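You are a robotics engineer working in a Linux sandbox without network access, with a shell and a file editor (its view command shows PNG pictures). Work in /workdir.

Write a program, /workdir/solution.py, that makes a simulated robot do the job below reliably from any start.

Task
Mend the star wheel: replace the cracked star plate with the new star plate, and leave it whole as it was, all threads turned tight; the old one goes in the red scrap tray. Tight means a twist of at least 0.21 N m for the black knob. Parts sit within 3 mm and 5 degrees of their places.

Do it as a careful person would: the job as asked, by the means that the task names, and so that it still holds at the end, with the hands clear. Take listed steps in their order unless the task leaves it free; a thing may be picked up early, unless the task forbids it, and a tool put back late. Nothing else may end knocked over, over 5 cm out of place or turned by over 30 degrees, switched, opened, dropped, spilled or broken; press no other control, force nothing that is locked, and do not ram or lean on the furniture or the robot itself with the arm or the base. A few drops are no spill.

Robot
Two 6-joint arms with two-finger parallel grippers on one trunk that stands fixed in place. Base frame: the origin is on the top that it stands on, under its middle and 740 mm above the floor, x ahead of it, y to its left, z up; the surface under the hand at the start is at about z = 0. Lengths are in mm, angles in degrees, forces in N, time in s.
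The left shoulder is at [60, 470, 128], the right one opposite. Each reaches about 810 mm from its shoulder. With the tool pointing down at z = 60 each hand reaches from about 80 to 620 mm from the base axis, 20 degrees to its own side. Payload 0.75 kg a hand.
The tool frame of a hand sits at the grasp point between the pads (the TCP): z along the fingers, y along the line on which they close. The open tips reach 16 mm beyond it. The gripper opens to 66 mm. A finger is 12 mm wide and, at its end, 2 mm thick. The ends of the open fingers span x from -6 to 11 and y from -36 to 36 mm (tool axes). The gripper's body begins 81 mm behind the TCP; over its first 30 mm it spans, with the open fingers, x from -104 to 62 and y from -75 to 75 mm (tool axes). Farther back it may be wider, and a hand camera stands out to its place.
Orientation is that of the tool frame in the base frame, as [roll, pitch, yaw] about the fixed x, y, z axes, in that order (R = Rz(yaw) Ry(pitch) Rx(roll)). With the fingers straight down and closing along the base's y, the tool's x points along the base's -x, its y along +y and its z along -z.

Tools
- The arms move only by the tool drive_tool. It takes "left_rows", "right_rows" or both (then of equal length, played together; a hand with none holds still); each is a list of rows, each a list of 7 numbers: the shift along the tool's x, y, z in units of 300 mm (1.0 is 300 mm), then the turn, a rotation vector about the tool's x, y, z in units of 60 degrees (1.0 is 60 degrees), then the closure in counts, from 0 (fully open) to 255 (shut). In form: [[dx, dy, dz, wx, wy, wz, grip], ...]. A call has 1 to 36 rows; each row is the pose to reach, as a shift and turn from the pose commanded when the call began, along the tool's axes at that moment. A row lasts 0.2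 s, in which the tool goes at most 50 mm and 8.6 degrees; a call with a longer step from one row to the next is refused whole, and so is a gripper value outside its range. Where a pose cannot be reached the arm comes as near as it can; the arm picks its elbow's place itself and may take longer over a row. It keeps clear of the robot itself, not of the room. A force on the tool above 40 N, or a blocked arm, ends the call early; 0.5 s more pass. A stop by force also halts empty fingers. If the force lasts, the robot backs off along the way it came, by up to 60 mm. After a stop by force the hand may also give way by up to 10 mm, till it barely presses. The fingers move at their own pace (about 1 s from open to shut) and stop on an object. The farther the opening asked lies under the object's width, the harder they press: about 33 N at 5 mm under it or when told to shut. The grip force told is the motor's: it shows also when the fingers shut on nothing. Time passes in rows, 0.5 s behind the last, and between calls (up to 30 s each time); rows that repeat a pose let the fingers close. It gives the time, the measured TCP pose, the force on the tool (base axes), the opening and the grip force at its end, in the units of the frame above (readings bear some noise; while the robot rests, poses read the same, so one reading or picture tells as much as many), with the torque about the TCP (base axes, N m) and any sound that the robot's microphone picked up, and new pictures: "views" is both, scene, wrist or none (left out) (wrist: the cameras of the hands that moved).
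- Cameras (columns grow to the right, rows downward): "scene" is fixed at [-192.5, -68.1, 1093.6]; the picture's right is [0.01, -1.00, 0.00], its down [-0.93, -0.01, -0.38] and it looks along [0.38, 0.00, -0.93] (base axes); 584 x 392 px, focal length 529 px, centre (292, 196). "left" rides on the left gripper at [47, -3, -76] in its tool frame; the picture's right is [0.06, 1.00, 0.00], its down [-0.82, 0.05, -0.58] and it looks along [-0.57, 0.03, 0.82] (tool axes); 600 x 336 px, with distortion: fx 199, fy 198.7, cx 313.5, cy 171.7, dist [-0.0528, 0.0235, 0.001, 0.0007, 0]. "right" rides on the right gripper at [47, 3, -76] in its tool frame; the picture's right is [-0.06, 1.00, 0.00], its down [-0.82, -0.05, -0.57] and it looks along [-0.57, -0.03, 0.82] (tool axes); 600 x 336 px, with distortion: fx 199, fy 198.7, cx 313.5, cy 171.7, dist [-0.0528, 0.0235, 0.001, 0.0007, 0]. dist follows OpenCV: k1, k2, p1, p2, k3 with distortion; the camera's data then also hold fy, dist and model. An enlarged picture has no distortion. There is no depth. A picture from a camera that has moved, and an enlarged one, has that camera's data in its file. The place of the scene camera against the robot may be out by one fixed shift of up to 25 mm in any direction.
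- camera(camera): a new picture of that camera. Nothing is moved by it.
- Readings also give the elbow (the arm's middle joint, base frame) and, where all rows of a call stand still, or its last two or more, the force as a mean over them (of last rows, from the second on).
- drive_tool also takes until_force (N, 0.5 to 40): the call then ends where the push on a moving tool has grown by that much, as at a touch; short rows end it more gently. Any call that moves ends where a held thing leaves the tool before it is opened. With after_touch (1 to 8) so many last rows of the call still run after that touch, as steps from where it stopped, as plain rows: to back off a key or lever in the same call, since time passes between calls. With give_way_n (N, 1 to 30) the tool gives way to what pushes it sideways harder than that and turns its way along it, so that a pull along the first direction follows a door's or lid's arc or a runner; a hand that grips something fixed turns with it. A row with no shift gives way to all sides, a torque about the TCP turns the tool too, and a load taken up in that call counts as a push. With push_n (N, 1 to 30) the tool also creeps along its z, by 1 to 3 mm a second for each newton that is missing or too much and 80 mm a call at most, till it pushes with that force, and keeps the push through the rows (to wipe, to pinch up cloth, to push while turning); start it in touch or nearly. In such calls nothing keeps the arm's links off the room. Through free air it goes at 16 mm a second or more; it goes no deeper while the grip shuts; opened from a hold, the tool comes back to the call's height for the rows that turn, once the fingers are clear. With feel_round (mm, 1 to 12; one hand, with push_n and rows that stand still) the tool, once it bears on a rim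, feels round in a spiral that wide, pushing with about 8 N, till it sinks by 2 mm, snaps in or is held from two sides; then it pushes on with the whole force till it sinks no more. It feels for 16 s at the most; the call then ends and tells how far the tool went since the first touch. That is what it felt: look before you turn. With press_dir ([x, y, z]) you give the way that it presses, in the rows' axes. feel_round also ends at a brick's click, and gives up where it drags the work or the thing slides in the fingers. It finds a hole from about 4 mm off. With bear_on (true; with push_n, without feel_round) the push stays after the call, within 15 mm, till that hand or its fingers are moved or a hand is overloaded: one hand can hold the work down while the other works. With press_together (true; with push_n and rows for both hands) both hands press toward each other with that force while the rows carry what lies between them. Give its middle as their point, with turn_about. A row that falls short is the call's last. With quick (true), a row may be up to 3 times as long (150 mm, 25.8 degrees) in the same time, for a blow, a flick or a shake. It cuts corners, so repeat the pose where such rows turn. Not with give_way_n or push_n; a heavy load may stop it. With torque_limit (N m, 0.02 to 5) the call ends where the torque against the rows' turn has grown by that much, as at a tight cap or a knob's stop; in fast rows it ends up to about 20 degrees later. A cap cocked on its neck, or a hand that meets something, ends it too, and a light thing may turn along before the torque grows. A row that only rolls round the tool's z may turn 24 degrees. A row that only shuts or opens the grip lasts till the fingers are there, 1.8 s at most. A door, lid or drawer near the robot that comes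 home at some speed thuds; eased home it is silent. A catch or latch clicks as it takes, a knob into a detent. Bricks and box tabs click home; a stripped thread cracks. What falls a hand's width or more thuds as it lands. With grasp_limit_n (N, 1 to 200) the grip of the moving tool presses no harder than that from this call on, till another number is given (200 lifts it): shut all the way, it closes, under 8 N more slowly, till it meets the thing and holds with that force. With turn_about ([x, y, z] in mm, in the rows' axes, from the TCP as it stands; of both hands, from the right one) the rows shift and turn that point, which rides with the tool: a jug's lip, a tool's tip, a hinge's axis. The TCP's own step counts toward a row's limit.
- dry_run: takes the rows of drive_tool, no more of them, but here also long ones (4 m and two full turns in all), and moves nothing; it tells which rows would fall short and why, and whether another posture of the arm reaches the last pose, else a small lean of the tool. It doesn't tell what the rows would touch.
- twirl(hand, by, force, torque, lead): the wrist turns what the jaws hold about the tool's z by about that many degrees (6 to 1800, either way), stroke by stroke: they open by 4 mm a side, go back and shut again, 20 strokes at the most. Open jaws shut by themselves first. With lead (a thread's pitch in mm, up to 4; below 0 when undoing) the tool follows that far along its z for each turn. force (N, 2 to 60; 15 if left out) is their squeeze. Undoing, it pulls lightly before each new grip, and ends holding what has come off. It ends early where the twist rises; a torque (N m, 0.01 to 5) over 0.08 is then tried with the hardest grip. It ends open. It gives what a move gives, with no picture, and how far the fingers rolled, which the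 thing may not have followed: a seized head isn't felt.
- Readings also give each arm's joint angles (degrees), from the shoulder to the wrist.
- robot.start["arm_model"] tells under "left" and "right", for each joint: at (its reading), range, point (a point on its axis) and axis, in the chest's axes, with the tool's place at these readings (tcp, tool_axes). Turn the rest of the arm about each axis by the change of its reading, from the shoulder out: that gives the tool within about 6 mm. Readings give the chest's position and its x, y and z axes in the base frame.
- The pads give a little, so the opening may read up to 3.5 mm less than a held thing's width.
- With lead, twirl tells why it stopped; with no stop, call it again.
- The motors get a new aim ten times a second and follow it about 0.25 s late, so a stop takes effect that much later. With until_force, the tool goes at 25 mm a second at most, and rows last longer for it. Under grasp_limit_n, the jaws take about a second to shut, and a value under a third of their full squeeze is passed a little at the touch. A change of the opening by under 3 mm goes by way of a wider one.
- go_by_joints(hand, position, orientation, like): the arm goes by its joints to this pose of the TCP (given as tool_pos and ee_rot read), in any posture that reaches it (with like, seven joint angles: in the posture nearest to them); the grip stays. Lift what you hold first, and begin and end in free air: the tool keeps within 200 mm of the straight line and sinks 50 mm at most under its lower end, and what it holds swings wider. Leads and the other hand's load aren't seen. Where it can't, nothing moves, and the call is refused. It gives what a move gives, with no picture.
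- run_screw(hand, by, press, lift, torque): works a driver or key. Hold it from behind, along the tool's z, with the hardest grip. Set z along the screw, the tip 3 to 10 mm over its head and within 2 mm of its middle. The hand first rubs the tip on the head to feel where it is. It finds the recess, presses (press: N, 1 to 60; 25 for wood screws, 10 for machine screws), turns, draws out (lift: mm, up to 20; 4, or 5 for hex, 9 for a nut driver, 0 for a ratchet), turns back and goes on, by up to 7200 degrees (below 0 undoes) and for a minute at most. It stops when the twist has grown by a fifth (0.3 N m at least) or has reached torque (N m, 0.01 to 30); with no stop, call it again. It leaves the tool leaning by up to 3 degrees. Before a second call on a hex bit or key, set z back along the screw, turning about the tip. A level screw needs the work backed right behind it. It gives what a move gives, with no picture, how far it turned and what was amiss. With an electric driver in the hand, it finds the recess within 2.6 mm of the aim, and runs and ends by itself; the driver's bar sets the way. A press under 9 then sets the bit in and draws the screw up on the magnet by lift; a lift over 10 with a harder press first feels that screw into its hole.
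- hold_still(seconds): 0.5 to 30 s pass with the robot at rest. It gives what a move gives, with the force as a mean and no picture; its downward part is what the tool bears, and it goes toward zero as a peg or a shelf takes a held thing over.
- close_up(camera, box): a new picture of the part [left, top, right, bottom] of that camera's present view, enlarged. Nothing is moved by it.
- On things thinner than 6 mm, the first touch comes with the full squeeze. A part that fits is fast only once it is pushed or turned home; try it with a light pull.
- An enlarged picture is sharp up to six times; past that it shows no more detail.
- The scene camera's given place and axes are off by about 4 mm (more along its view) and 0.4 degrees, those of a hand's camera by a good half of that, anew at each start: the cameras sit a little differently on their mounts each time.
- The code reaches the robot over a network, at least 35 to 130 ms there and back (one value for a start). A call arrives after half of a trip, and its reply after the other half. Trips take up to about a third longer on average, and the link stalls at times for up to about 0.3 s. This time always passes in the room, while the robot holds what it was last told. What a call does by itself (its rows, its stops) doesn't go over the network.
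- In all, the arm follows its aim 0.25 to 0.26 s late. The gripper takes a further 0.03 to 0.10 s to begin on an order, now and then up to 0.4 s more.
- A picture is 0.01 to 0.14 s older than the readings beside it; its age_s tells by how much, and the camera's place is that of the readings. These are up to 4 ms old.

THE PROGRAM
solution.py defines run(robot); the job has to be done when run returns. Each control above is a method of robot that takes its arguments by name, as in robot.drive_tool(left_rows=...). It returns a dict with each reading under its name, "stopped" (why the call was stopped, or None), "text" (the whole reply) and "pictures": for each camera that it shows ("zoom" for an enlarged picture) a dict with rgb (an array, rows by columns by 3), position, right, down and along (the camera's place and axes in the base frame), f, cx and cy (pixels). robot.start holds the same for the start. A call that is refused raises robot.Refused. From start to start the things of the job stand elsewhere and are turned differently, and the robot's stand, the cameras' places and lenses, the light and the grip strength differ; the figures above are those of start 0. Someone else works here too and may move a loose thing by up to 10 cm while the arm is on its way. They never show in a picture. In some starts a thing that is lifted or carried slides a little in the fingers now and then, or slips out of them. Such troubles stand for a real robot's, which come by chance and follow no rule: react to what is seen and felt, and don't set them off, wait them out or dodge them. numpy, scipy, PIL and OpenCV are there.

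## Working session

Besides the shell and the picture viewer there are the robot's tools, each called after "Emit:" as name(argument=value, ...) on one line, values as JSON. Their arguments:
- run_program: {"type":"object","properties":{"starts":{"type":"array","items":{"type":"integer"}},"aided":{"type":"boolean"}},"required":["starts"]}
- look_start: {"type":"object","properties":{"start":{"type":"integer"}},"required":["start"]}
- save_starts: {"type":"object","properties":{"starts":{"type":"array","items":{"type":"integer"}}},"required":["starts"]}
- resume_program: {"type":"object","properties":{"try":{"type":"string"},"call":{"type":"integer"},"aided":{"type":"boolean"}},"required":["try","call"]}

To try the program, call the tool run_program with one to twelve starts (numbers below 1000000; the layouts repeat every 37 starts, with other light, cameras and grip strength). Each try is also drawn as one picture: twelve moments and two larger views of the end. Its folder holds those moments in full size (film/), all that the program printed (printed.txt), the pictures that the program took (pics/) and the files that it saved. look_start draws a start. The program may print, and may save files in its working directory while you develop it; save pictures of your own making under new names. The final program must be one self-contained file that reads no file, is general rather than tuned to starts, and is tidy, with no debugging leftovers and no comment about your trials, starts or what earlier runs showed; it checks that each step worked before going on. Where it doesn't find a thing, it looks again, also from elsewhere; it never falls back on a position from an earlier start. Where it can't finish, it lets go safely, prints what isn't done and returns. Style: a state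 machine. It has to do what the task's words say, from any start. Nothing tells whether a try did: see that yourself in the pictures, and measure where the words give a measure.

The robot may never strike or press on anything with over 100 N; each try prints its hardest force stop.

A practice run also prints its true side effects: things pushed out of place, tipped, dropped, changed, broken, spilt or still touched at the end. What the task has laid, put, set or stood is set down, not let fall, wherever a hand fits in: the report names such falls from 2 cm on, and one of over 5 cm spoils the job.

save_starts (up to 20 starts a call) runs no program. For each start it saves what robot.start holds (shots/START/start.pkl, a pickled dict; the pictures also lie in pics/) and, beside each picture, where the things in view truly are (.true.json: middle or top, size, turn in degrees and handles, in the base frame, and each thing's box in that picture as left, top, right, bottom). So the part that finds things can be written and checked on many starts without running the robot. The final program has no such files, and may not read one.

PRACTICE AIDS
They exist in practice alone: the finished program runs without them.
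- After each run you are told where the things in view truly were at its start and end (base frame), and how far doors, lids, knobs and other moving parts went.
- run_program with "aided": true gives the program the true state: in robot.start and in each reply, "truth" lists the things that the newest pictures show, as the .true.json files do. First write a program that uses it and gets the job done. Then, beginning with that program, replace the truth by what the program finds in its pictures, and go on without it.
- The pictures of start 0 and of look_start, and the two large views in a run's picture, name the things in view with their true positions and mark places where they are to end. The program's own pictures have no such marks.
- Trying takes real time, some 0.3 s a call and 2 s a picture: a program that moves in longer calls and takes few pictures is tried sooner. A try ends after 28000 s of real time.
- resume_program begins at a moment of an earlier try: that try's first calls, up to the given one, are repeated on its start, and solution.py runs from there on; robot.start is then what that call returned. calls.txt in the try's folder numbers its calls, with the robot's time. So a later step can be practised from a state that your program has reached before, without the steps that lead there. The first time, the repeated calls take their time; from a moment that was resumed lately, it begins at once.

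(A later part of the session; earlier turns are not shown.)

```bash
cd /workdir && cat tools/ed.py tools/st.py tools/resume.py dev/dbg2.py dev/drop.py dev/res.py mk.sh tools/rep2.sh
```

```text
def sub(f,a,b,n=1):
    f='/workdir/'+f; s=open(f).read(); assert s.count(a)>=1,(f,a); assert n==0 or s.count(a)==n,(f,a,s.count(a)); open(f,'w').write(s.replace(a,b))
def between(f,a,b,new):
    f='/workdir/'+f; s=open(f).read(); i=s.index(a); j=s.index(b,i+1) if b else len(s); open(f,'w').write(s[:i]+new+s[j:])
G,V,S,T,A,J=['src/'+n for n in ('1_geom.py','2_view.py','3_shapes.py','4_table.py','5_arm.py','8_job.py')]; P,C='src/6_parts.py','src/7_scene.py'
import sys; sys.path.insert(0,'/workdir/tools')
from an import *
import lib,zlib,io,time
def state(d,n):
    sh=dict(rb=None,PLATE=PLATE,SPACER=SPACER,KNOB=KNOB,PH=PLATE.hold,SH=SPACER.hold,KH=KNOB.hold,Arm=Arm,Chain=Chain,Part=Part,Task=Task,Scene=Scene,Table=Table)
    class Up(pickle.Unpickler):
        def persistent_load(self,k): return sh[k]
    ns=sorted(int(f.split('_')[-1][:-2]) for f in glob.glob(f'/workdir/runs/{d}/state_*.z')); n=[x for x in ns if x>=n][0]
    j=Job.__new__(Job); j.__dict__,name=Up(io.BytesIO(zlib.decompress(open(f'/workdir/runs/{d}/state_{n}.z','rb').read()))).load(); print(d,n,name); return j,n
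if __name__=='__main__':
  for d,n,p in (('020_start12',386,(190,264)),('020_start20',355,(107,69)),('020_start13',623,(125,103))):
    j,n=state(d,n); L=loadlog(d)
    for e in [e for e in L if e['by']=='search' and e['n']>n][:4]:
        t=time.time(); l=sorted(j.scene.leads(e['v'],j.part),key=lambda l:-l[1]); print('  ',len(l),[(i,x[0],round(x[1],2)) for i,x in enumerate(l) if norm(x[0][:2]-p)<14],round(time.time()-t,1))
  for d,n in (('020_start5',700),('020_start13',790),('020_start7',380),('020_start2',520)):
    j,n=state(d,n); sc,a,p=j.scene,j.arm,j.part; p.failed=(); p.spot=sc.free_spot(p,[a,a],True)
    T,h=sc.choose_hold(a,p); H=T@h; pl2,m2=sc.placing(a,p,h,p.spot)
    print('  ',p.name,p.middle,'axis',T[:3,2],'z',H[:3,2],'y',H[:3,1],'merit',round(sc.merits(a,p,[H])[0]),'-> tilt',round(np.degrees(np.arccos(pl2[2,2]))),round(m2))
# python3 tools/resume.py NTASKS RUN:N RUN:N ... -> dev/res.py ; resume_program at call N-1; picks the state by the clock
import sys,base64
S={}
for a in sys.argv[2:]:
    d,n=a.split(':'); n=int(n)
    clock=float([l for l in open(f'/workdir/runs/{d}/calls.txt') if l.split()[0]==str(n-1)][0].split()[1])
    S[clock]=(n,base64.b64encode(open(f'/workdir/runs/{d}/state_{n}.z','rb').read()).decode())
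open('/workdir/dev/res.py','w').write(f'''
import base64
STATES={S!r}
_run0=_run; _hook0=hook; ENDS=[]
class Done(Exception): pass
def hook(job,name):
    if name=='end_task':
        ENDS.append(1)
        if len(ENDS)>={sys.argv[1]}: raise Done
    _hook0(job,name)
def _run(robot):
    global BASE,RESUME
    BASE,b=STATES[min(STATES,key=lambda c:abs(c-robot.start['clock']))]; RESUME=base64.b64decode(b)
    try: _run0(robot)
    except Done: print('mended (partial)')
''')


import pickle, traceback, io, zlib, time, sys
np.set_printoptions(suppress=True,precision=2,linewidth=200)
LOG=[]; SEEKS=[]
_look=Arm.look
def look(self,*a,**k):
    v=_look(self,*a,**k)
    LOG.append(dict(side=self.side,rgb=cv2.imencode('.png',v.rgb.astype(np.uint8))[1],cam=v.camera,focal=v.focal,centre=v.centre,dist=v.dist,read=self.read,tool=self.tool,joints=self.joints,offsets=self.offsets,mount=self.mount,width=self.width,n=self.robot._n,hidden=cv2.imencode('.png',v.hidden)[1],by=sys._getframe(1).f_code.co_name))
    v.k=len(LOG)-1
    return v
Arm.look=look
_note=Arm.note
def note(self,r,aimed=None):
    out=_note(self,r,aimed)
    known=('tool_pos','ee_rot','wrist_force','wrist_torque','width','grasp_force','joint angles','elbow','chest','joints allow','mean force','clock','stops so far','taken')
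    extra=[l[:110] for l in r['text'].split('\n') if not any(k in l.split(':')[0] for k in known)]
    print('      .',self.robot._n,r['clock'],self.side[0],self.tool[:3,3],'tw',round(self.twist(self.tool)),'ln',round(lean(self.tool),1),'w',self.width,'F',r[self.side+'_wrist_force'],self.torque)
    if extra and r is not self.robot.start: print('   !!',self.robot._n,r['clock'],self.side,self.tool[:3,3],self.width,extra)
    return out
Arm.note=note
_seek=seek
def seek(view,shape,guess,span,spread):
    T,s=_seek(view,shape,guess,span,spread)
    print('    seek',getattr(view,'k',None),sys._getframe(1).f_code.co_name,shape.__name__,round(s,2),gap(guess,T),'->',T[:3,3],round(lean(T),1))
    SEEKS.append((getattr(view,'k',None),sys._getframe(1).f_code.co_name,shape.__name__,view.camera,guess,span,spread,T,s))
    return T,s
def tilt_of(T): return round(float(np.degrees(np.arccos(np.clip(T[2,2],-1,1)))))
_identify=identify
def identify(view,kind,place):
    t=time.time(); T=_identify(view,kind,place)
    print('    IDENT',view.k,place,None if T is None else (kind.middle(T),tilt_of(T)),round(time.time()-t,1))
    SEEKS.append((view.k,'identify',kind.shape.__name__,place,T))
    return T
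_find_plate=find_plate
def find_plate(view,*a):
    t=time.time(); T=_find_plate(view,*a)
    print('    FINDP',view.k,a[0],None if T is None else (PLATE.middle(T),tilt_of(T)),round(time.time()-t,1))
    SEEKS.append((view.k,'find_plate',a,T))
    return T
def shared(rb): return dict(rb=rb,PLATE=PLATE,SPACER=SPACER,KNOB=KNOB,PH=PLATE.hold,SH=SPACER.hold,KH=KNOB.hold,Arm=Arm,Chain=Chain,Part=Part,Task=Task,Scene=Scene,Table=Table)
def dump(job,state):
    rb=job.arms[0].robot; ids={id(v):k for k,v in shared(rb).items()}
    f=io.BytesIO(); p=pickle.Pickler(f); 
    class Pk(pickle.Pickler):
        def persistent_id(self,o): return ids.get(id(o))
    Pk(f).dump((job.__dict__,state)); open(f'state_{rb._n+BASE}.z','wb').write(zlib.compress(f.getvalue()))
RESUME=None; BASE=0
def hook(job,name): pass
def jobrun(robot):
    rb=robot
    if RESUME:
        class Up(pickle.Unpickler):
            def persistent_load(self,k): return shared(rb)[k]
        d,name=Up(io.BytesIO(zlib.decompress(RESUME))).load()
        self=Job.__new__(Job); self.__dict__=d; state=getattr(self,name)
    else:
        self=Job(robot); state=self.prepare
    while state:
        print('STATE',state.__name__,rb._n,self.task if self.tasks else '',self.part.spot if self.tasks and state.__name__=='lay' else '',
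              (self.part.middle,tilt_of(self.part.pose),'hold',180-tilt_of(self.task.hold)) if state.__name__=='pick' else '')
        if state.__name__=='search':
            found={}
            for c in ('scene',self.arm.side):
                for t in rb.camera(camera=c).get('truth',[]):
                    if 'centre' in t and self.part.name.split()[0] in t['name'] and not any(norm(o.middle-t['centre'])<9 for o in self.scene.parts if o is not self.part): found[tuple(t['centre'])]=t.get('tilt')
            print('   TRUTH',self.part.name,found,'last',self.part.middle)
        if state.__name__ in ('search','begin_task'): dump(self,state.__name__)
        hook(self,state.__name__)
        try: state=state()
        except Setback as e:
            self.trouble=str(e); print('SETBACK',rb._n,str(e)[:75],[f.name for f in traceback.extract_tb(e.__traceback__)][1:4]); state=self.recover
_run=jobrun
def run(robot):
    out=sys.stdout; sys.stdout=open('out.txt','w',buffering=1)
    try: _run(robot)
    except Exception: print(traceback.format_exc()[-1500:]); out.write('EXC\n')
    sys.stdout=out
    pickle.dump((LOG,SEEKS),open('log.pkl','wb'))

# practice only: lets go of carried parts at random moments
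DROP=dict(left=None,rng=None,seen=set())
CHANCE=dict(knob=0.3,spacer=0.35,blue=0.4,cracked=0.4,new=0.4)
def hook(job,name):
    rb=job.arms[0].robot
    if DROP['rng'] is None:
        DROP['rng']=np.random.default_rng(int(np.asarray(job.arms[0].lens['rgb']).astype(np.int64).sum())+BASE)
        real=rb.drive_tool
        def drive_tool(**kw):
            key=[k for k in kw if k.endswith('_rows')][0]; rows=kw[key]
            if DROP['left'] is None or rows[0][6]!=255:
                DROP['left']=None; return real(**kw)
            if DROP['left']>=len(rows):
                DROP['left']-=len(rows); return real(**kw)
            k=int(DROP['left']); DROP['left']=None
            g=int(255*(1-(job.arm.width+9)/66))
            new=[list(r) for r in rows[:k+5]]
            new+=[list(new[-1]) for _ in range(min(36,k+5)-len(new))]
            for r in new[k:]: r[6]=g
            print('   DROP',job.task,'row',k,'of',len(rows))
            real(**{key:new}); r=real(**{key:[[0]*6+[255]]}); r['stopped']='the held thing left the tool'; return r
        rb.drive_tool=drive_tool
    if name=='lift' and id(job.task) not in DROP['seen']:
        DROP['seen'].add(id(job.task)); DROP.setdefault('keep',[]).append(job.task)
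        if DROP['rng'].random()<CHANCE[job.part.name.split()[0]]: DROP['left']=DROP['rng'].uniform(3,42)

import base64
STATES={1035.7: (778, 'eJyMvQd0lNl273mjn2fWWzPvjd/Ys9Z4nq/dfTvRDRKCbrqbbqBJykgo5yxVLpUkclZEKOdYUuUoqZRzzjkSuokNSEIgCQHX99m+Dsze+3wl2n7XXo+11+F85/uqVAipft9/7/8+dfVXRXd//TP6c6nwo8xfhcWJ4wuDYPbLQ3HiQvePrxXi8q/jpOHShMLMX8SFF7pn/iqeHxlVCIv8GB4s/jqCF8aXwN+H6W/rY34VFxUPZ/9cckoce25nSIQ0Lmqn+JQogR8WFxd2rjDzP4fERUVIJfEJcaciEgoL4PF0ZWHmf5JEsksKCp1+llJ4+OfhhWmFJws/cvq505+kFPL+r8xfRyaci43Ch/wiel9h+nV29peZP99f6Orq6vgW/tDg9LOEwvD0wzblZfDnB9eDdvgnfv9B2Tf/+x21zZGDtF5mPPBxYM7g7/808CAux/a4HiyEh2X+iYgv5ifEF/L+K++/4cvg/fn2i3D6RWoh77+nHw6lb9uPUf3c3wfZ99GfHV91545/xv4+GH3wj15/0Hp9yP90nr2QWClf8u+8kF+yF5LLvo7rwZlp+BN4iT3BzzwP/vH1UPad+LOIgzHR8Kcqrh//im49za7/jYStt4b203VfX2DXL8kOTtMfh356vouX2PMOc+uZjv30HX19mr3wX4Wdjfpfedn/9s+rA+OX/uvuR59u9NkObw4m+Dw8YD3z761/WWL+XZLT/QOFx1a+GDn64sCfyCdHf/3f7xyQfRz2V/9t50bfp09ajvz+5MMDv/iDYOz3l1wO8J1Gv7j+68S+P/vFv7Tfacjqe5L5a5/Ff9nqYy87QSoV/ZGX/SunX7GXffU/xwX+puHtVl9UQtlfyV4I+07nf3cwxOtqH72WdtnBw38+wfv07wR9/8c/Jw7/xdutA5+l2/5//9iexc4fdOrvPpSfeVty9cDC+9keL01Zfb1/sU/8I3x5+u79XHbwZ//hn1cH8GWeCs/803ie9JQoMiruj7zYX6TQS/0v//YHgP0LRVGSePod/dNYaTw/gS+V/JGn+CV7iv+H/u/VYvYz0OTAfia6TrH/Y+494N9/NP1ufVRz4KHsRvbym60DTuP/6ZsKrxzuWx0pPfMffWmbT4x/Nn/kxYHBv/jA49dqVV9AQ99G1f4nB9iXDhNJJTH/waP/8mLYbi+bJwfKuopz/8/zur6QUuf/O9PxBfvSP48uPH6Q9yN9ezJ/EXEWjuJLrUfn4CjqNP1SwFsMHvFus6NfRfLj/9g/99fsa3507LenflH+p+Y+0+tFl/D/Unrgn4w4cTsw1tme9Sevjm3/xLJ/gVgaGSUqzPyTuLBIfhhMfh0WExUSX3j8QIX2qcffzf6Q+cu4mPD/+au5uP3cxfcXTr9MK+T9v5m/OGX707fAi3/sLfC7q1/9bz+r6Riq7Rys6eg3t/fVdQ7Wtg/UtPabW/pr2gZq2wdrOwbrOocsGAN1HbDCRQ1EW7+5ra+mrc/U2mts7TW39hmbe7bD0NRjaO7RN3XrG7u1DV2ahk5dY6e2oUPX2KFtaMdJQ6e2vkNjaYdQ1bWpaVTWtmrqO9R17Rhwqh6iQ1vfqWvogqAJPkpr6dDUtUGoa1tVta3q2jaFuVlZ0wqBh7BOZ1W1+ISKmhY4VJpbleYWiGpTc5WpqbqmudrUqDA1VpsaIKqMDZU6C0SFzlKut1To68s0taXqmkKFMb9Kny/X58n1OeXa/DJNSV6F4nKaKVpc5+Zl+PaQbt/X6j1fQKjsPq/evadq957yXbalu3YX7rTN/tQmc5dd9p59RYeOVLq4a30DNV7+ckcXhb2TzsFZf9xBf+SY4fBRw3dHTIeP1B471mDv0GTv1OLg0uro0u7i1uHq3nXiZOcJ905XmLt1nfDo8fDu8fTu8fLp9fZj0ePl2+cbAAHzARi9fIb8AgZ8fPt9/IZ8A4f9goYgAoKHA0OGA0OHaIQYDQ4fDQobDQgZCwgZ8Q8a9g0Y9Q8a9QscDwge9w+eCAiZCAqdCAqbxAidCgmfDA6fComYCo2YDoucjYiaDo+YiYyajYqZiYqejoyeiYyZjoiZoZiL4s/H8Bd4woUY4XyMcIEvnueJ5jBgLprn42SeL14QSGd54lmBZE4YOyeSzQils6LYebGMIg5iQRo/J46bk8gWpHHzMIpli5J4PCWBs7JFacK8CMb4xdh4uHIp9hSsLEjg8BQcLsoSFmA9NmFBljAbG89iRho/DREbPyWNGxfLxiRxI5KEPlFcp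zC2hS9p4IlrIgXa4Ai1l3+9XyBcY3b3LLV3yfcMTAkVxEXHCSQXhKeTRGfTYi9myC5nnEnOu5JZnpKvSC/WZpcbCqprilV15brGanOr1tJlboHfoOHa9hFL11h995ila6Sha6Slb6JzaLZ3dLFndKF3fLFvYql3YrFnfL53fL5/YnFgYrFvbKFvfKlvfHFgcql/cnFgagliaOYWm/RNLPZPLvWMzXePznWOTLcPT7UPTbUNTDX3Tzb3TTb2TsAXquscru0cNrcPGlv6jC39+qY+XUO32tKpsnQoauGXq0NJvw5Vpha5saVc11CmrS/V1JVqLEWq2kJVTYHSnFtlyKsy5FZq8ysUFVVyk6G6q9XQ3WFoa1E3Narq6w1VOkvU+UrvSw3R5beE2icC/QpfvwKjUL8iNqxIjKsSGA0rUuMzqWlVYlyRmZ/JTKtS44rUsBJrXI2FFdMzWc1afO3zuJq1WBMcrsTXPIszrcIkrgYuhpVlCDgFF8caliHg4RIYDcsS/VOpHkcxhO4pvgDNj0L1I77ygVD1EAIm0fIfosq/jyi7E1q46J855XZtwOViz7GE5u/Edd9EG74IVe4NrrT1K7Lxyd/lmb3T/bqN6zUbh4Rd30V9+pXPp5+77Npn7+wVJjuXdDE543Jq5rW0rKT0rKTU5MrKrBdrM2/frgz1aqTRjt5OO3wcP/Ky/6370fdOfPfXrgd/47D/Lz2Of1BVFP/3b27+4e+fqDTlFxMTLyVfv5Ry42LyjQtJGQlXc2JTFGfKhmTyRbH8e1HVXbHqoVjzSKz9Uax5LNb8KNY+FmkfS/RPpIan+G+Hb5cJv41S04q0ZjW2di22Zk1qfiatWZPAaMYxtvY5Ha6Jjc/ExjWhcVVofCY0rgkMzyD4hmc8/Wq0dpmnX4GI0a1EQ2hXYvTPomFd85SnvC+Vz5a1f//92t+9eP0/1l+9Xn/16sWrrRdbGBuvXm282tp8/Rpi4/WrzddvNl+9fvkag1bwYhabdCVcQ5fhKYw3b+AJ4XnWt16tbW4OTUxmF5eeT0q5lHI9q6hYX1c3s7T0/OXLzTf05DQ+f7m5/mprHV/Ay7XNDXgUBFwD6y9evoSAQziFF7zcfL658RwugAnEFgRc9hIO115uwDVwCi+Aw82N9S147AYEt8Jic/351gY+z8bG2jrEOpCOYgACoFYH8/bBmtYBjDZg32BdB3KQINhfR5QkDg6akYP9AER4oLm9nz3c1NpnaumFAPwhCpt6GAd1AMSmbkMzhr6pU9/YBaeMLT102KVr7AIyMhRqEI4dCDtiJVwJBDQ0dhvpqQiIsNgJ9GQYJeS1Ixbh4bVtgEgrB+kUUhVP4WFNm7qmFYi5HUpzkwJpCGNztaGxSt8g1zcACiv1DRDlWkux0lykMBVUGyHy5Ia8cm1RYbXyer45/rzFL7jmqL3+y/2avQDBvRDAQbmNXaWNHXCw2GZ37me2GYBC2725X31TetxR6emr9Q6ocnartnfWODjrkIPH9d8dNX531Hz4WN2x4w32jo32jm3OJyAAgkBA4CCGG0anG3Kw18sXAwjozQjoP+AX2O8XOOAXNOgXOOgfOAThFwAxEhA85I8QHAkOGwl6F6PBYWMhERThY8Gh40Gho4EhwERA4Zh/EEIwMGQ8MGQimCAYzKFwOhQ5OBUGKIyYCY+YjYyaiYCIngqPnI3kzUXxAIuzNM5H8+eigYaCOQwhjIBCICBxUEgoFC0AAfmSeYF0TiCdFwEKcZwnFC5IAIWxMM6JEYJz4lgIQN4CwFGMKET8AfsogINLsgS2ghyUMiwmwPo8AFQaNyuJm7HGlERGgRwcFcmGRXH9wEG+tDlG1BAjqo0SGEKi1J5+Fp+ACYGk1t2r9JhzrrtfSgg/PiZOGHtRfDZVdikz/mp2wrXssykFwMHUQlVGGdwgmUvU9eXaBrkBfqLaAD2m5n5Lx4ilc7SxZxyiuW+itX+yfWAaCNg/vtQ/AZi7OTB9C7gGdOubBCYS+ybgEAnIIDgIBJy+iRCcvolXwuL0LUAncXCmY3i6bRAIONHSP9XUN9HYO97QO27pHoV7WuRga7+xdUDf1Ktt6FbVtSstHRAqS6eyrr26prXS2AxRoW9kHCxR1xYpawoU5vxqU67ckFOhyy7X5JRVl1RU6HXytmZta5Oqsb7aUievrdMoDXXCy5WeZ4wRhXM85SM+vMfqlhGFumURonAVaEgjQBDnxETg4wq8mYv0T2PNz2AOI7y9xyIfgXcMjkQ9ODQSBI1PgQUQCD7DMlBPQiOx7/E2BDE0jwXqRwyFAoroyrvhpbfDim8F5y/4pk+eTBx0Pt91LK7pkKh2f5QOOLgnsMLWt2inZ66NZ/Znbqk7nS5+dkS8Y3/gjn3un+yx3/21k2cw/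/SVtMupWVfTsoCDyelZyWlpam3ZH/7h6du3myMDuli+s5fjJ75OHwMHTx59z+3w3zgf+CuHb/4y0v/LzqaCt//46OnjmeLSnITz56WnLwhkZ/ixZ6IlZ4MF5wNkWZK87lj5kqT6h1j1Q4n6kYThD8cngHgpfIuA+HqkfxzcMBhX4+BGAm4PrBCEUWxaEcO3rnaNAyLjoHlNZHwGITCsMg7y9asC41oMENCwyjPgGKVdBg7G6FZj9KsxumUefHXlnayme0N33yy/+of1178DjgCzXmwBj14iCl++3NhCzBGn3gAHX2K83kTwIbbwFJLxDRBzEw+3aIKnGK2QqsRBuOzBk6fdQ8N1LW2WlraJuflHy8twaut3vwMCriNtXwGtNl695B5IIH6BBEQIAr8IfBhwAWKOHTJEbm1az7KHW7mJ+INrNtbpadc21l9sbr5gT0i4hFOwCBx8tr6+trEBYhDC0jUEICPeIQcRhTSaW/uBg3WkCmEEMrIVwB9CsI3ThgyINe391vV+YBwyEbEIOrEX7lH1zd1waGjqBkrCSBzsZXMGRBCMiMXGLoyGTrwGYdrNIGhq7qXDHuImSkvgIDBRYxWVKB4tXBD7CKaASzisbdMAIgmXICGBeqqaFsCf0tRMCrEJRoWxCcPUVGVslBvgba0RmaitL1HVlKhq4R2jUGEqrDIUlqjlOeXGK9fro0V1Lu6Grw/oPv9Ss+dz4KACOGhrV7Frd9ku2+Kdtnmf7cr6zCZj5+5Mu88LDhyucj2p9w3SnvSttndRHXfUOzgbjjsYj9ibjtjXHrVvOA4QdGp2dG5zdWtnEHQ72e0O4dGFBPTqPunV5+nTBwLQ249pQIgB/yDgIIz9vgGDoOyIfcMBQQDBkcDgkaCQkZCwEQ584RNhkeOhkTAfh0lE9HhE1HhYxFR41ASsBIeDNhxHCIZOBoeRHgyZDAYChsHhdCjDXyQb5yKiIVAYgjyMjKYAMYgjABE5GEUchEmMAOA4jxqQ4+CigFOI8zARIArnhRCSOYF4DiZEwHlJLJuADAQxiNSLJepJAHZxHP4AdtK4m7IEmuAFsMj4CA9cQp0oA1U4B/pRGo80FMtmpHHTEtmkWDYBelAUOyKSDYhknXxJc4wQORjJNwRHqjx8TO7eY7Di4Vt+3DnP3Tc1hHeaFy+WXRafS5Vdzky4lpOQmHMurfBqdsX1Yk1OpbFQUVuuaagywE8U/KR1gxisax+u7xoFmdbSN9k2MN0+iNE5PNs7tgCwGwAITiHaIABzbIJztk7qz0rApeG52zAfnAFuLjFu9owtdI3OdYzMtA1Nt/RPtqAeRA7Wd49u60FTG0JQ19hLKOxSAwTrOtT1naQH26prWuSm5kpDUylwUFsPECwkCOZVGbMr9ZllmvQiRUaRPL+kTK2uaLAomxsVwMG62sraWpXaaD5zXeERrwzKGOEpHvK0T6O1T3m6lW0agjAUAQGNqyKUh6gQpUYUhihkrCFBjbPKBKOUAuUeEnBVZgYJucIgiATUPWHqT0IyEEKkfSLSPQEO4kSDHBSSJBSqfxSoHvGq78dU3Q8vvRNWfDsod8HvxpRH0ojj2Y4jssZvecYvw9V7g+< truncated 6106184 characters >Z/wLE8+bRqEqXVCLYRBM+P99bJM7MoxoGmbgheE2dsiey+h0Hz0TLy0DBn/OZbTm7Ro85o6np+VXlFOkPTwYkZjParrxk1HpoY+QMk166uWrfKh1itWV5RvSidqpIBV9YRGGYw1qHCilDAaJtbQXgHiGcSiuuJJaopIMsa+nG2mpEw2q7UFMjGzVaPOZhVhAc1yNA500u5WCQVAMOVbe3he56VhYAshjS0TgdRI3ha89t/Fpo/sT5QwAnY0UDj2l9CJaKIGeWt+jYgANBXJNIMhxgjI4gliVqgCxMLR9ncJDkg9CU0Iv0uyqPfUkiYE2hhbtE8IhLNspJbJtpgtMaVzTqulSGTjIYBaafDw2uecXOvSFeUiEF23dNX6JR4Hy93LSXBw3flbMl4eE08ATCRcd8pnFa0grAsf5OwFnKkPSbYZtH3pPhezbl0OwlWknYMNapdQhXBWvRIYh2YpSOtELiLe1OCDtZYhjPPCB7GD3nHDHVNH/2ZYItSAgHpy5z0rFCY4tX9wXMyDk0oYx/uGxvcLaO7X8el+QUk5PwmwUxXNtNntJZpmBgE1ciII9sM8qFs5/lPHnkMmU1F0g/4Eqpj+IE+d5fg02jyadcL2iYNYBebnHP004wMS22ixz88anRzk9eENPMyaYK1hotiGep45lYMejr5qzwUq6dU6gQpCTwDFQohdIRgfTPS6HzyG2O3REhEp6SG2ig6tKK2ZpOXB8ThzLoikc4ESUJT5ckYqtE57+mJn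RBFNuxNQvEAME0d0RqKUkljvhWiYeQJLwLyKRS0TVeexC6wJjqaX0dBywap+8aPNYm+CGR2QnuSSkWmoVj0MkrjARkL9G0NX1BR7gR0lnDv+zZ6XXL4lWQ/qlzXnIH1GjhVCgcaGJgM+rBUYTKEKGRHMhLWgBYfizZvTuSjmOWndDLqj6NZkg3iWofC3bVeHHcCRn2ZERuFPO74j53tFdd3SVRsWe1WDO3C5MxvWbEj4IG4e7hyoBVeFKmQ0ZhmTVRWL6hCPsc9xdIn6GlQJk1OjBJNtoJZRR7ziYHxNLBn9HfKHQiTjf0rGpKeBqLZGPxfgy6gub8oQpxslRprlxdGcNuixvJ7iH/cAekCE8hMh29EsVOaf4qaPRp2NlX4oaob6uJhewcUM8iJlSWqRRCJLViirxkY11NMyj++yb0JNFoC2CAohxQnJpQZnFs5GLMuxxtfYpcxXtRTDflXtJWTYmoqU/MS7ptmRQbHMlzsQlBcSzq9be341LCravWsraf1IgxdkbZumLqiHBTInsc/YopC5ryoM4z63lum1cV6Q+ynuHerfRE1dmj5h3UydMCjVWJCvhgNnFRkNEGujWhnk/Vamm96w42Z/5Bw7amZAMDuPgx7ggICTfTYjJelzEDnuqJ87uWv2CTc8MDwhghlBSSCjVDWR8VFgI2mlOg6VPaABIgabM0iwsdEog9psJwhlKRLSZCjaD0roz9BVEQijOi8s1xTfkjQbUEIhj8VZn4zqbz6HE7Wpo7qUhPcBt2JxIXGwP89Mm1N9E5pliow14CAaeD0rLBzW84dVMnoULgmZl/o87SGPj/MjY8DB+QCLiCQdZyTpsALoaGym8CY+gT9x88Hd4ADLCpu00f6Y2h+Om9QzdlLYGV5IyWgIWCuSHrLyXiuATUXDyacu5kIOan6CS8ZYY5M3GQ9+kDr++GvocFVuEqp+i5MnVDh6PJ7iFrV6KXgk8VBMzXszvrBFTwlnvXD0c3/+lS2pBveuzHEtqM5BXRoqOLKcwluQ/FB0W45l1hTJUMNmwhhdBUqYWEdOlDY1pdZgh4atF/S4t3Ai1yqLQiy5GCuqZnP3kdUdeRhWho/KKTaltgYpQi1r9QQHfYr1Um/12oDsMscQ3YFXj2BtIYpEMQ4wxBw2E9WQyJDTGaPknDP65I/U00BPRAyTZE6Xd3PL79+a1EIKs1cT42o15FmgEJCdyIWJaLJ0ERkq86KCdeMgdGHj6FrbFihhrj0TKoF8bg/NCxiHMlENAlEHhfVUzqQb6KFQEMQostqcfaoUPSUxRq5pXkKbfNrSUPeGipXVNmXV+zRemQjWwgC1UIHiaVL1i/JEMWIktMCiOmsWfgNK7aSwUDX5ROQe/NXllWcvWY3omCUrfACsV8usWLduUwIRCilurtHx1GYvhqQmC6U1X12luRQ5J+kGxaSU21ut1lL9TLQuLEmhb+jckqqTESiLyVCpLO+aECOjb0D+E14JhPoiSUbQ0DcruZtvTTX0vPjyL3x5/4gHwSlMMv04dHhyv8AccNCB4KMD4/sD2HkQdDTw0SF3hQmcJ0l0OChQeGBYGOIw7nOCs1AoavRMnMPGhaMKRJnkZsUWWCwK0mGqCclNnFrTb9bCEMg2A3WorgVnBkKzPLJPZ80qKIs8VdRoMCnko8jf5hRUpaShOLg0YdurZeJL9Ix56uVCdgojXkaUokeGxo6YZV4xDqtAKEjnBRCP6lC05MScGbtE7kfgLLLyjR8rqFrG9/nqPNNIXJHtFUEyGnsD6QrkwjFAZ/gRCK6BI346uDbAB8ndEMKmeacMYcNotPSuSlU9CwF5gZ7aKAEPvhLGE/iKVG3rwihY+cWpYaoLLGmSvqepo3998ut/37qtpyJRm5JeQmOFetJYwuYLINumfgZ1FU3x+W3MFOXbEAEy2gjTwBp6SP3xPnXHJai7o2j9DnUiM000kQ2JnUmLYVG9eombXm5SlW5ecV4FG4688fl8gcLyNRuqcOTkUJSzMqpikiqSMeYVhbNZHGWLDtBYb6FamuC8sOsYWin2Bfs84JIxMlm/okpq0leaw71mHqJzknJDTWML/ZK19ks6iiGPlcUCaBxNTX1wzZNCcq4bvIfufFWa481KBGjXGCt0J3ELCjFUiETQqI+UAWwRBxmp3QJ/fcLqCAW2EFZTbeTR7PN6tWrLkInLmDK60cvZnDOin7EABptcCynVVgt/n7pqTOTY0iu4Gfp5EyTjFjTkh8lrz0+UiWveK0VXrC9b5gFxQ0Uashb9yOGrl9J1dGSA95nTM8XSk7ZofawD/DDNiN0TOgap79CgCQufV6O9NH/VSBphSBmlBjvUEdoHUS/ebuh8RpC+P+Nd803b3DP+/Isv/cJDjzpW0u/HoR7mCF7un8Me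5mTmOfHIwDjkMbIW9Gf2eyY4SbiUuajcdlxPEx40hVTuh6B0NISteR2Oqkmhqzmg+0FcE98aoJZmhjgIGqhClwOcoOoUNDrF6dxmrICdUMQ2mr1WYMeEJdWAtaHInuBlk9gCc1CFCc6I4uUwiqIkIe2IFgqzRkqro2bienrWT0hBMEHQNw8edmzOnxljBSFI4sgYcdAzxIn54TFfzstOCjPUTyr8TRj88VsoKxyd5N4wKGToi6dmJhjPI8Xp6ISqSRUKD3GcuKBEkpPSEOEyaWC6gBPJI3GQgdv+QlsUTofvjmovkjkT/a8xOW+bylOMIZiRWmOFRsScYIGUqG7ynKn6+2c9oo5bSVcVB+3r7MI33WP4/EtesTXlewlz3k54YYyDuWaBwojxUUeqMaTRbpHqGiZgCPzlJFYUgJjTLWFlqrGiqhYOiEyDNQ92suhWx4aqIohHT1GTYEmqvyVgt5+7bquU/a33aLhiAzrfy5avW785QwmKBUh6LAtGQtQX4gdVR711ZBABFmHEkMFpaGWlczAVAmEI0InYfU8XYUBh+W5LzAexCkT0pQV2pYwz1rbpaqxEVppi33qksAUs1utnBm42rQSBOFhFe2BkjvCnhoTxRDUPikiGUFgVDVRl8dfA1aHGZbN6PtsS1fU2M4tG02NstolrcnsLWQtRstEySAG+1TWRD9RsoXKmijyUV6bYJqthbqqVMs8g3IK4WxX0tq3fnD572Zqy5WvPXrpmycrylasrKipzNMWo8hM4aE8itMo6sjYffdA5R6N+G+lrB7QQQGjDNAWddoksQ5ZoL0pLEzQWFninaI69buQbwn6QZbt+gMNiNSAgGrEdE2xqf8HD+/OjY8f8Um9oUmmdgJfA334/8/Ss0IGav84gYRHLQeGDE7INnBIQnAAf9MTQC2wmeJ/II5WtoueGzCadNk+iljqB+ilP1OTSgQjdZBzKwWa/ng6OxlcoacuVhBlNpFFMpBlftC6MHo3CYfBTDo6yjJ5LxtFZKwXGGWtCFNHLYc30xh6Q1A+eeondntHkGX7LI50FjXo0FBw8xDbeESljGhHV6AhzR4+ioZ4tvWM2AuWJZYWSRErRi1QZai1FCAVVaAOmzEfjRzoBA1JELolCGFHy3rhfUzdiYVLZ5eT8oSlW2Bd0Bpufmi8E4BOonTTxDH4uGBxjQqllnVrwkQK4/rhxW10UWmQca6EsS2ce90bEjHFwOqwFC5aqOhUC3MZnHzv2+Le/8OX9Xc9/kTto5DRhJqt99H5FSO+tbh/w8VLYH64Plz0M9ZFcrcv2++HzakMXjoQc+4hzkHHQ2jmrPvo2NQhYSGabyfOS0Tg0rcd2WO83bs36KMgViILcsMxX325wOHj2srUO66Hrs5Y64wLUkapmhjwiy2ZYs2PDr52w6BK7h1xIm4nGpFZR12YNsIAtd7SX7C/eWwC1XNwnC6N9m0WIc0yq+KiGEVMKhcGphZSKnAYg2JpRaWtafRNVopOxkG1PCVMNmIXCPq9QaPX0VMuwdQKGelwz28T00ZpgojcETGg/b6XHzRbb3yWVBjL5R132ScKTV4QyVjTLpJpqIGDOniBCYbWSzWR4agQNszTdV9codNZoyyHTh7SjJNe6JVl33vqtK1ZvOq98a0VVzt2hyaJCAltkL+ULIyqjVDLon4K4QtqScukTrAs+QbzyM9LyrDjYoY1aukrwnyQtgKJDsY8n2JR8hJpv4+UGkAHCaBsUcxMeZHcFd5B37/1+D3ACavKVopdBEDoOPD37I1skDrpLHhkYexRQiJOfmk54+ejgONLVsEPsK/EYMnoUKTRwI/Yxo1umoIA/890HpCPGWexMf8wER6djKKQi1F1Zz2CHKAxxRneFswjxtshTdRrOhSGqevO1bmlOs9EO4wwafgd0ImpoyK9jQLpoOVhUDMXNi4djYjgsgpkh7ecdlm4m7yv0Rb2HHa4JSipJNLu9oCFHqeooDJeMo6+QLfZ+HDoRstRsjShQZckwPOVVPpqPMFGAciFaKfr9o0eiiQVAmCCg7CWnAm6OTh7LT83HXVGjOixlwGkgg8eYAOCvD13QvEiA/FfV7UQ+fUNAUNrYxa96mAC4sXg1YGIYCztAnJh7fO74N/b+4XtlOtqaNaVZEMZcED52arAhzYOhouIC1clEDnqdi/pwUS+0a/f+Ji1KgGI8w2h9s7zxczJldfWqKNDzKW2u4eE911ajXYEypOp0TAStRkBDdAQsP3fj4hXljiqam8xkEgHOzGgmGnszdFs5rG0PSw+DBqM6U82qW5BdGAAp1a7UddBb4RdSbUHuqF5sqTtX+6QMSzMxtCklKSkM0jS2tIpzQuCqrhFD8wWTwzscuGz1e8CmKtPJpGM9DLheE/I/q9Na0ZsO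QaPER6hoOP9U8wUENsEmL22/mkSqelGfjaZuwSaNzrYpaMka0foNq8OyTxWk8kGl2lotwlaxxbaETJfVsaoaD8VtAVTNmrWwWRoG2zJBFROCiZJhBB3iZHEey76kPpWp2iAqjqRf5gZS+AvDzw5plu+0yacVzXNd6NsGO0LKqNdvs9uFC32sAsEBFQd9027rhTWNXe7zQ2P7C95z78fgvfKJMV4UOi446Jd9/uvA+KOkfpM4Q20MSN+wB8H9BpoggAqRnjkOyQneihGCIJQwfYqGgEgOQplXgywa78dXYcy0tk6oMEbmoo4SxiCIqSlLKwoqmPGrw1kVz4iv3/svZqCrUUroXRgGeXHo6EGtm1cTInaItuA7PBSgMM6KOYKuCjBN7Xtir5MJRLVsokQhw+IJzkWPjvj87SN5RK5pJwUQcNioHzeA8yMmNA02CkpoAH8aHVNiHtQpqBVVBG8gDBEKkZrSNmWTSX8Tq3nyFGzcj1tlduq+y0jSgIM4EVXnMQKlP3H6eD5wUuJgadDNgkFhXmyMRSODpHsnTI1jId5xLzBFoeJq9DbGmRNxxrg1MRVVVzM2c2J6/m/GZk9cdc11FdW1sY0ix1moe4uZDo1xvtgPqiZtG4LU+Om0yYaoWHZgm78NDaT+fW0xMtqWLrmLHUpVgiiUI1PJIiYOggzCQ2eZM4j0zEIM2eH+imXnnL90xYZlK89fvur8ZavO97KZlRsWryzfmmrIaII3D6ElyZM0LyS1lydph0d61nRjWGsZoR50NMWUI1PP/jR01KAwHEIVSUUV04IfYSAYqf0Zb5JmkI6VoTti0oKBZ9DJZBlKk0TKtOo3UpHJUTUbhMJK5sYQ3apRt6SYSKMECGOqQS9Evpl10EsPRboxwkR1I2YUFmWrCGYXVds3B6CkVVNjZBTyoDutsgJEuAstmsZfhzkA+E1SNS3qTGSsd0pLmrgxlI8xHHQzf0bNgwp/NnM25phWUycALsl5dQhJSFu9YDTSV4aIzPN2NO1CHYqgGG9dqeuw1FDt2+V+EEPRGt0YMo9C3wtasRSqKDCHcT9LmSC3gYgbdb+G+9Naurrfv+/j4sv2FolHZYtH7POnMWCZ0sPJRwbG96sSRr41DrjkdYbG9w+7S8a4ExyeoGCGCDhxIEDh5AGdeaLI6ZRq+wOSTerVoQV66tW1x2Rss8ADBD22qgpUKiGiHDYVlPodInCwMC2xbA4Hp6UTEGFoiP5W+7ykq5m78KA5ILS0F51Ngxbc7dHNX8FBFTDRo1XxyDB2i6oLHSyhjf6fHvW0MtjvAcePMmCNnbw+cXSooH4K+So0kCcY6m0PiF0hkFHMg0etikIlMUfZ0ORYmJDEQgDBBWo7JxZGYwCK2SLooWKZcD13/WMWpo1WJgEpq0E8Hi8fzZUvoIZVoHUXQskpdC+QzfnI3CE3GQ+5pgUVwCiF1H9ORQk2LNEIZsY4h81sFFb+S1fFFIuMx2ZPOkroXuq/9/KrNlXl3Lsy5Gx7gPMqawbLiM5TvBImEBWjLjroG1mwm1E9mzTMtuPTMmItdd8RIqCTLMClUQKKUG2faWfhQn1ARkrQoZNhtlXwC0jcR/uqNVsWLy9ftnLDinM2LT9nozstO2fj4pXryyuSFMZIPJdsoNR3phsf2x7qNZuTrLFottQRHr353VYmOeeiKl61/BPyNGTGcFCJmyAgsrmiFJ2AlapOjNrVfR6mtiS0QpuRtnA2m9+GLFPoGIOdDaYPNAmG9nlFQFOHCsY1mMcwxjuV0zRZKE34FnqXsla2KyBY0xQ2faXF9OBuhpLVapSoDnBZGrnG4SeYJimnnzPXtCDdVEO/G82BmKhpsQ88KUxQVWljST5MsMmSn+Lh1Y89rZoN6+Ux6CuMLa5JbXGybAeshgMI1nE1nKoLyWlERs46gjYGijKrI6wRthjsEg0sVwLAyUa7PdPQJR78tozIYxBfj3dWVabZffa7cc/bP/rxB5GIApPgIwOCd+7kENCxvIGxPs/1xrgWhHaUopdJh5J9Q4E8AvgeHRoT+BN5jOCgOi/gHyQOivLTRqPBSKgi0mkY1eXCKUsZ7VeRjFE/VdqEIDW58tRAnKumTodIOQPCCBBk8VM8X+2PlTYFylC1Z9BKK2ZV96LS0MgfIa7AOY1Qc7iGbkGCXcQQhT8qbmIDCIUMqniH0c+Lb4m/3ncz6dXMNT/M/vqjarQ31ej8SFRXoY1IJR2+SgMNB8X4IHHccb+hbQ8RaFOgqXABbRdFHSdGa7sFnamqc9+KeqeP69w1pHkjuEbN+6iLopsjr8NYiXRbMB1p0YyEWq6hwpgFNekvhJqJ0m5fKacI9RaHpk9SUOpwcPakI4BFX2HvvYSOEk4efvzIyW+5D3LbXvhS98apkTAK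wBwKI7LQfwoIot4ldh2SPFqtUqPneuSDQjDjSCh2xUYdtfh4HMigxFtZ/6xFc1AAWa/Vflq/qyIQ6lUcgG6prnc0cInfEno+uGyVx8ElK9evOHdjgt0H3FIF57WWEpqUIpENukTzsyeVaOhYtdmGb8Av9tFrsDbnorAQmtkhiv9KMYekFezP4A/GQL1PW1ZGYTVBDupxkCWMNFmUBnoT+yAl5bCuMt1QGaeoKelDilpCcNBAEPNSE8xUqbkeUGUR3LDkq7bTzjQZDkoMqQyZZR2ZUKehYZ+pRjliRcd9DbO10fSUyNCLoaky7LMgwOms1binfc5JWmthNAbHYyvsuInmCy1mSpWW85Kt17bGITBJbmwZFsqXqIW+1hPp0nUKiBz1h6KlTEQDsU2Q4EGKyrIR9QvWJD3jXmzu8saOF2xNN1Uk67bKX7El2bA11bg5Uf+Sy66+690f+vhnvgQp4wEQQH/yQtBHDjoEnHik/9B+8kHP7/QK44/4GaliH7CSq0BZGg4rK1QaaGvEPh2Nggx6EJSZZ9/IpGWTYlLaJzoZdDb5TZ/jgwXLXiPkhfImQSiIRYmDIxTVyD+ncKFEjOIK1tuLaiRkr+nOkd55LA2nbcrKHDbru5fBpuhbyAq53bPpaPinJ4kDkjKKQFGHj4P5Obum9g8GlakDMi7+SP1kTFosQUOSQZ6npUILfI/hhlqKNI84bp8DM+49oaPRfjCUKNFMcayg7I+FFBNmW9At4QRrL6RbEOSRPnqyPOsoxLxUDftFTW7BYg6BbxovQzloXt30ejquBn/a9vMT7hJ30upAlbgQEKnPsUJhXUqCBurlvq53BnFqpIFjM8hhO+kQEBIaI4b81syJ8TkPhV/8y77uF73SW3fr2mtVCAoXEuvjffJhV07LzoiGcoXglBdArG+9iGIArD8E+2AQDjM6B3li8c7UsoZePcjtWunOdWGkMFfluR78a7zlkADBdvu6js1VdQ4EFy9f73FQKOGSlV4w4/PWajmQjHlfSRVCICClg9MotESnfE1JJYyWHplUJY8Z7Y0MJvW7ipKtcMCltQPR30NWE7yhkyGnaw/0RKagablPZjVTM9Mekm0CvY2URaisEukRRpohQk0JGguYOJNsNJFndcaon1eH0leYRscEloyKg5pUQ3sFLIe8n6ievsb0MxGFlPEmeKX7Fjwd0LVWCoEVWGzG8BM4K79nc1j1MkS01QJqEpkWi6lRnWqzPae4lchNPZX2jpi6Vi9VqqWxQpWiIOYtsKskLdiHfBBPRDR5Vhw0DhhBobyY1SEIw5GfmdS15YJZPjTRs10XZfSNfNPBoCR/eOu73nf/ne+897a3vef2P3zv3re/7853fOC+3s/+2Rcfthzp/YS2MWLfwbFHZBzqELDP/um5HtBw/NEhwiWlMsOxZiaMSQUNx/ugroF9XmQwPnR0RGPWRqeMErofccCYoGTLcD/ocDDvB5j9RspKBDA2FOW3+i2OZoRZpvDde2op5bmDsQyGe8CZqPJeBTMaszbI/gv2/4ZeDO3wdSeheGxucufhxJfANJmO2q7QSufd5XkzYoS9Ic0Rh+CSODJ06Khg31GchsZYPwG6N6SJo6NjwTRhZ2immDimkaQkg/D9hSpDQ7QJrZOIRqC6NORKztaCHkDHgYPh3oJ2dOKYsUtDyaBKnQh1TnLPEOQsoGYxH1aH0Ul+gRGGvHkQzE+eyBt6qpdQaCB+1WMR2nLhSN/99MmQ8KYuwqLGdPsYmdmTHgFniYYeBGcFBNF+6P45d/LY49/+0l8dfOGLLtucrPe7wgbf2JLBG5Nj0g5bPaDfk4tCtQo65ILfDXSvBksQ80NpVRCO7SxYVxNWSlOjLXs/9YyNoVW20ZylqSkQ9SGm2x3/a+o6tyYaVpy7SeyE5+O0eEX55uq6ZC6oLJBSQm2MDtlsNJrQuK0SBiEkThdPzSz/DQ7EFhNRpLXdPtgStbM+npEGipeLJ6IYlgZvYDBKSJFQikpFQHB7MsS1tSS0UuGUOkUGsdb7B6ra0T1kqalvQseVrJygGEYJl8AlGGJ9degrbKL/Ah78dJOZKfyZCAe1symY7pP01Hu7on/kcxxWg5OKkLUBnYYeFoNaFdNLh1zNoSGR3NOe0+B2YXGhjkZT1tbEX0D8GgEW3QPoE7x18hwML/zEUquj5nprRo6Arz5UfujHNlOCWR0kZ/uYkDhoc1i/dmP1kpXl56yryDV31bBfKYSFAvKEIZY0K7kzW1KN7/yjj7g3/lDxiC2VBn2c5gxy0hzAfaX/kEe6g2MO+L7aP+atDQMeE6mTkRWh4eCjfjTq0U02gJOGevYViTH+tkISwQT3e689SSKcg48OwV3or+AQCsh4IPLUo8uJ5U1CG72tXk5C/ZDO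DbxzNFD8g4UZYCVu2x+KLdxt/c0tpFRsF94Uj56mAQ2fOWhui8IMHYUwyOdRqITBKRoP/WloDPhFAggo9E5DHy+Dr15QCs/gUJQq429SUBCkof6woeEwQ0fhmDhKTz1lM0cAgpCPyhN6dKR4FLNT9NfbKlDooY1Mj2nZxDyHmVJk7wenIjgZHYPshJpSNMiPSHOTrOHceYdBtBBqfLdEbeuebtS6J6ZgqJ8P2TIeeUVKOiGncfkaEtWoAs0rCI5KL3DUhcF9IoAS5vrRSd9VkZ9eMMWpFhoCGeflcloU8YM0ufR4qGqCj35GoNBSaGYUHOUKxdkTh2Y9H3REctwPUeeLMwvukrkT33Qvnle++g8cK6yxnhfNC4Vdwvzyfh/BwY6Dwm0V1XUV1bUIfvELjjoovc0nKCsPiTpBIIzsDTuh/8TRHg16/CBdxwkSJk4yMuKY1DwIhMKwqdEqeQnS3JKoP29dpUPD5edudIC44ryKLYkGzDa9MlOyZXCQ9Ec5+gT1KKouPzXuhURKtQM0J3nbFkTH4K4U5iwGp03lnW0xVmpCF+WFkLsEBKzFsq81XhqmCYKt8ie0pjSOBiRR4TJsEkvKMrJeeioHYc9H/rSnfJH817u399o7dr1r1927Pnnp3l2f2rVmV/mli97Xu2vDB3qv7M1d+rxLl7h/VH7wd1sWFT+99huX3FYo3rLr4uf95FBh0cKrn956z2zh6jf8bPM1Gz5RGP+P3Os/MjbZveg9t1X94Z7DBX/Hux589vu7++VL8otv+kn3V9/++AN3nvhx993nve7y8+u+V3hqb93Jm54qKy766Vvv+/TvnSz0ZC7PdQ8v75H7e+jZ7+8dZbnLZm57Vc8D6afffv3hqp73dTx2tPtlr+n5yaV//vIfz5T1HPm3D87fcvlVPaOjB284+Puvw/09/Mz7K7u07P1yj3c/dXXhp3+97Z8LQ/O3/VFL+ROFB2//4f4f/PiLhXb/37rX9Xyn+veHn3reE4Xe6x/4WMsL/7n7H5f88BXfePjzhaNH3H+rruz5xa3r3njFD7/cfdVZ1Y1Lfn5v4Y0f+ZOfff/fnyw88Cn330+v61l02v9+0i2/4YGX9Fz8gzf7/3b1v6S4DN/bdfAl3Z8duOKf3lc5sGvgdH/CnxV/9v/eWv5w9+Y7K468peZHhTsXbXx8+Wu/W7jqofP6b1770p6hHTPv//q/PNm971+2vLtu6C+6Z0f/5D1nJz7fPXXorIW/Sy4q3vXKi9722Jpt3ecf7Rtcsv27hX/9xZM/WN/2o+57ep968rUNVxXP5E+449qd+87evuem3l2FfYvfumvnzht7T/crP/SV25781tNPdj/+vfTfffjqt3brnZVfPvG15nv+oIeXF/R6/Pbdd3zh3vPbal+rj+rdp/4qp/9VS3/lfYtvv27nzTt79y2+Sv5/Re09ve/sze163q6zdm973qJFuy9yX/aV7d2z/a7T/i2n/dl3n/oKOOV6d7+l+Gy/I/6/uueXf/8Zf8ve7Tfv+CW/51l456w+98D/+eNvlN3Y8/X7l2yc+ugN8s7Yt/S6Pduvu2Hnjt59ZZdv37NXH4J9ZTdvv8k9MOfw29W33rh9r/t32Q3Xu5+xb/Hlr7j4VS/qvWJf2a233L7zt/E8LzrleX6Wx+ZlZ/bYlN2+c/ve3t2vk6fz9ltv2dt72b6yt+y5/lb3/yVv3n79je4BqL3j2n1n37zzrb27r3BX4+Ow+1X+JsvdxXwEdr/avy5e46+x+2r39XR/+pHfefebP/vgD7qP4v8F/aX0ieDl3Xo9/b4+Qaf/0y84oz999x/439f/4bvf9Et/3bPx6th46qtDf4jcyXZ308t2X+u++kep7Nob79j5Sx6mFf7y3+BxeuSy7/c2tlzbvXTrez9w3dNPFjKX/td5g5+6t7vy9aOvf9Pnbu2Z2P2Lxu+7l8Yt19x6yVWj27un+v50eOfAnsI/PHDfX7xu2V09P/7EX06Of2ZP90/rv7PzPz97b/cD4xccvtJd/5qLP/P1px/518JpH6b4cfr/9zp+zZk9mad/CuWaxVt5V3fZXf6Sp3DxHbfeunNP7xvcU/eMp3HJ7bduv859U57CfUuuuvzi333Rlb2/+ml8tkconz438Sc9O571Eer7+ddfunrLr3qELjuzR0he7h/91S93uc13+FgV7znNY/WMB2j3ff6LvL7/+Ixe38/2wPz8xvYVvate96wPzC1vLP/C+9/5pufwgfncGT4wPdfjTm9972/1gdmUT938j9/+p+4burtyB2/+duE/1/5DZefH31D42FTP5d99+pqeH2x5+4fGbv5299/+j0MHj7nrnfXh2vQr77u9+86977j3rhdc0XPku0e/d/LFLyucPfL5Ty/9y72FT7Vt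/Or33AP4/Sc//Ve7L77mzB+Y3+TZG7/w59se/49rnvXZO9bwicG37bjiuXn2zuA5e9MdvKt3n+452+ufnWe85ctuuPmWa/mGL7v0sldecgZv970vuGPNO+5fKFQMXNr+rX/4cferN969Yvzqiwsv/uaB973qczf1DN9U7HCXF/5qRc8v/PUuebDm41956UWF//vIj//+UM/dPX0/esXPz22+uHDddTuarj1wUffEZZ/84NPu8Tt+8ZGb/uvd//bbPWo/J8eku5/t+7/+k1e8CXflHpfTPHnPeMMV7A1XPKM33Jce/OANb+v/p+7/+PyOp85a9J3C+FT3Y2WNL+/uf3THF+/59909u7/2gVe4y7u/+tTrm+5y18sf2nDgoYVLuldU3b9r7cl7ep4+p/7GueWXFz7ztvYf/OmXNhWOX93xs1+4h+0zL1x4rPijn/52n7Pn5HD5HD5ni/ghaeHXQ49f9zm75f6uOf/+mRv53lv8+6ztQ98+9NF/XNJ9Tf9fbHhrck/Phpvu3+nfZzs/8O6j/norph9+8I13buze9uUVc0fb7+554jVPvG3lJyu6X/O/i69N/uRf809fXfNz/z57YtWLP5M98rzib/U5e04Oks/hc9azB3fVcrr32c59i291XOh2+Xi0wz9TV/ovH/ZfPu2/fNl/kSPpqP9y0n/5ofuy0w9Y/Kervdtvv0Fuvq/sVe5sYFX+fntx+y7/2xYcDbllu2PK79pXtuuWGx21OuuqlzpetWzvnlvuuPbGnbf3XnqWexE9Hb2IzjpLfw3cw+6z3QW73rW77Cz/JyxxXy9d9Mtu8uFf/yZX2k3K5Ca7L/EX/Kpb7TjlB4FK/7q/3pnd6tTH4cxu9eXf6FZ7f6Nbjf5Gtzr5G93qh2dwq537lvK11btvy95dO6t37bxxR/XeXdff/JbqG3e+eW+1v2zvLbfc2HuHYwI7t++5blfv+3ub/htP9Gcy')}
_run0=_run; _hook0=hook; ENDS=[]
class Done(Exception): pass
def hook(job,name):
    if name=='end_task':
        ENDS.append(1)
        if len(ENDS)>=1: raise Done
    _hook0(job,name)
def _run(robot):
    global BASE,RESUME
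    BASE,b=STATES[min(STATES,key=lambda c:abs(c-robot.start['clock']))]; RESUME=base64.b64decode(b)
    try: _run0(robot)
    except Done: print('mended (partial)')
#!/bin/bash
# ./mk.sh [extra debug files]  -> solution.py
cd /workdir; cat src/[0-9]_*.py "$@" > solution.py; cat src/[0-9]_*.py > tools/lib.py; python3 -m py_compile solution.py; date
#!/bin/bash
# per start: counts, and the story from the last DROP on if it did not finish
for d in /workdir/runs/$1*; do f=$d/out.txt; echo "== $(basename $d) tasks $(grep -c 'STATE end_task' $f) drops $(grep -c DROP $f) setbacks $(grep -c SETBACK $f) searches $(grep -c 'STATE search' $f) $(grep -e 'Not fin' -e mended $f | cut -c1-60)"
grep -q mended $f || grep -e SETBACK -e DROP -e TRUTH -e Error -e 'IDENT.*array' -e 'FINDP.*array' -e 'STATE end_task' $f | tac | sed '/STATE end_task/,$d' | tac | sed -e 's/array//g;s/\.0\([,)]\)/\1/g;s/  */ /g;s/\(\.[0-9]\)[0-9]/\1/g;s/stopped in row [0-9]* (left hand): the force on the tool//' | cut -c1-${3:-130} | head -${2:-10}; done; date
```

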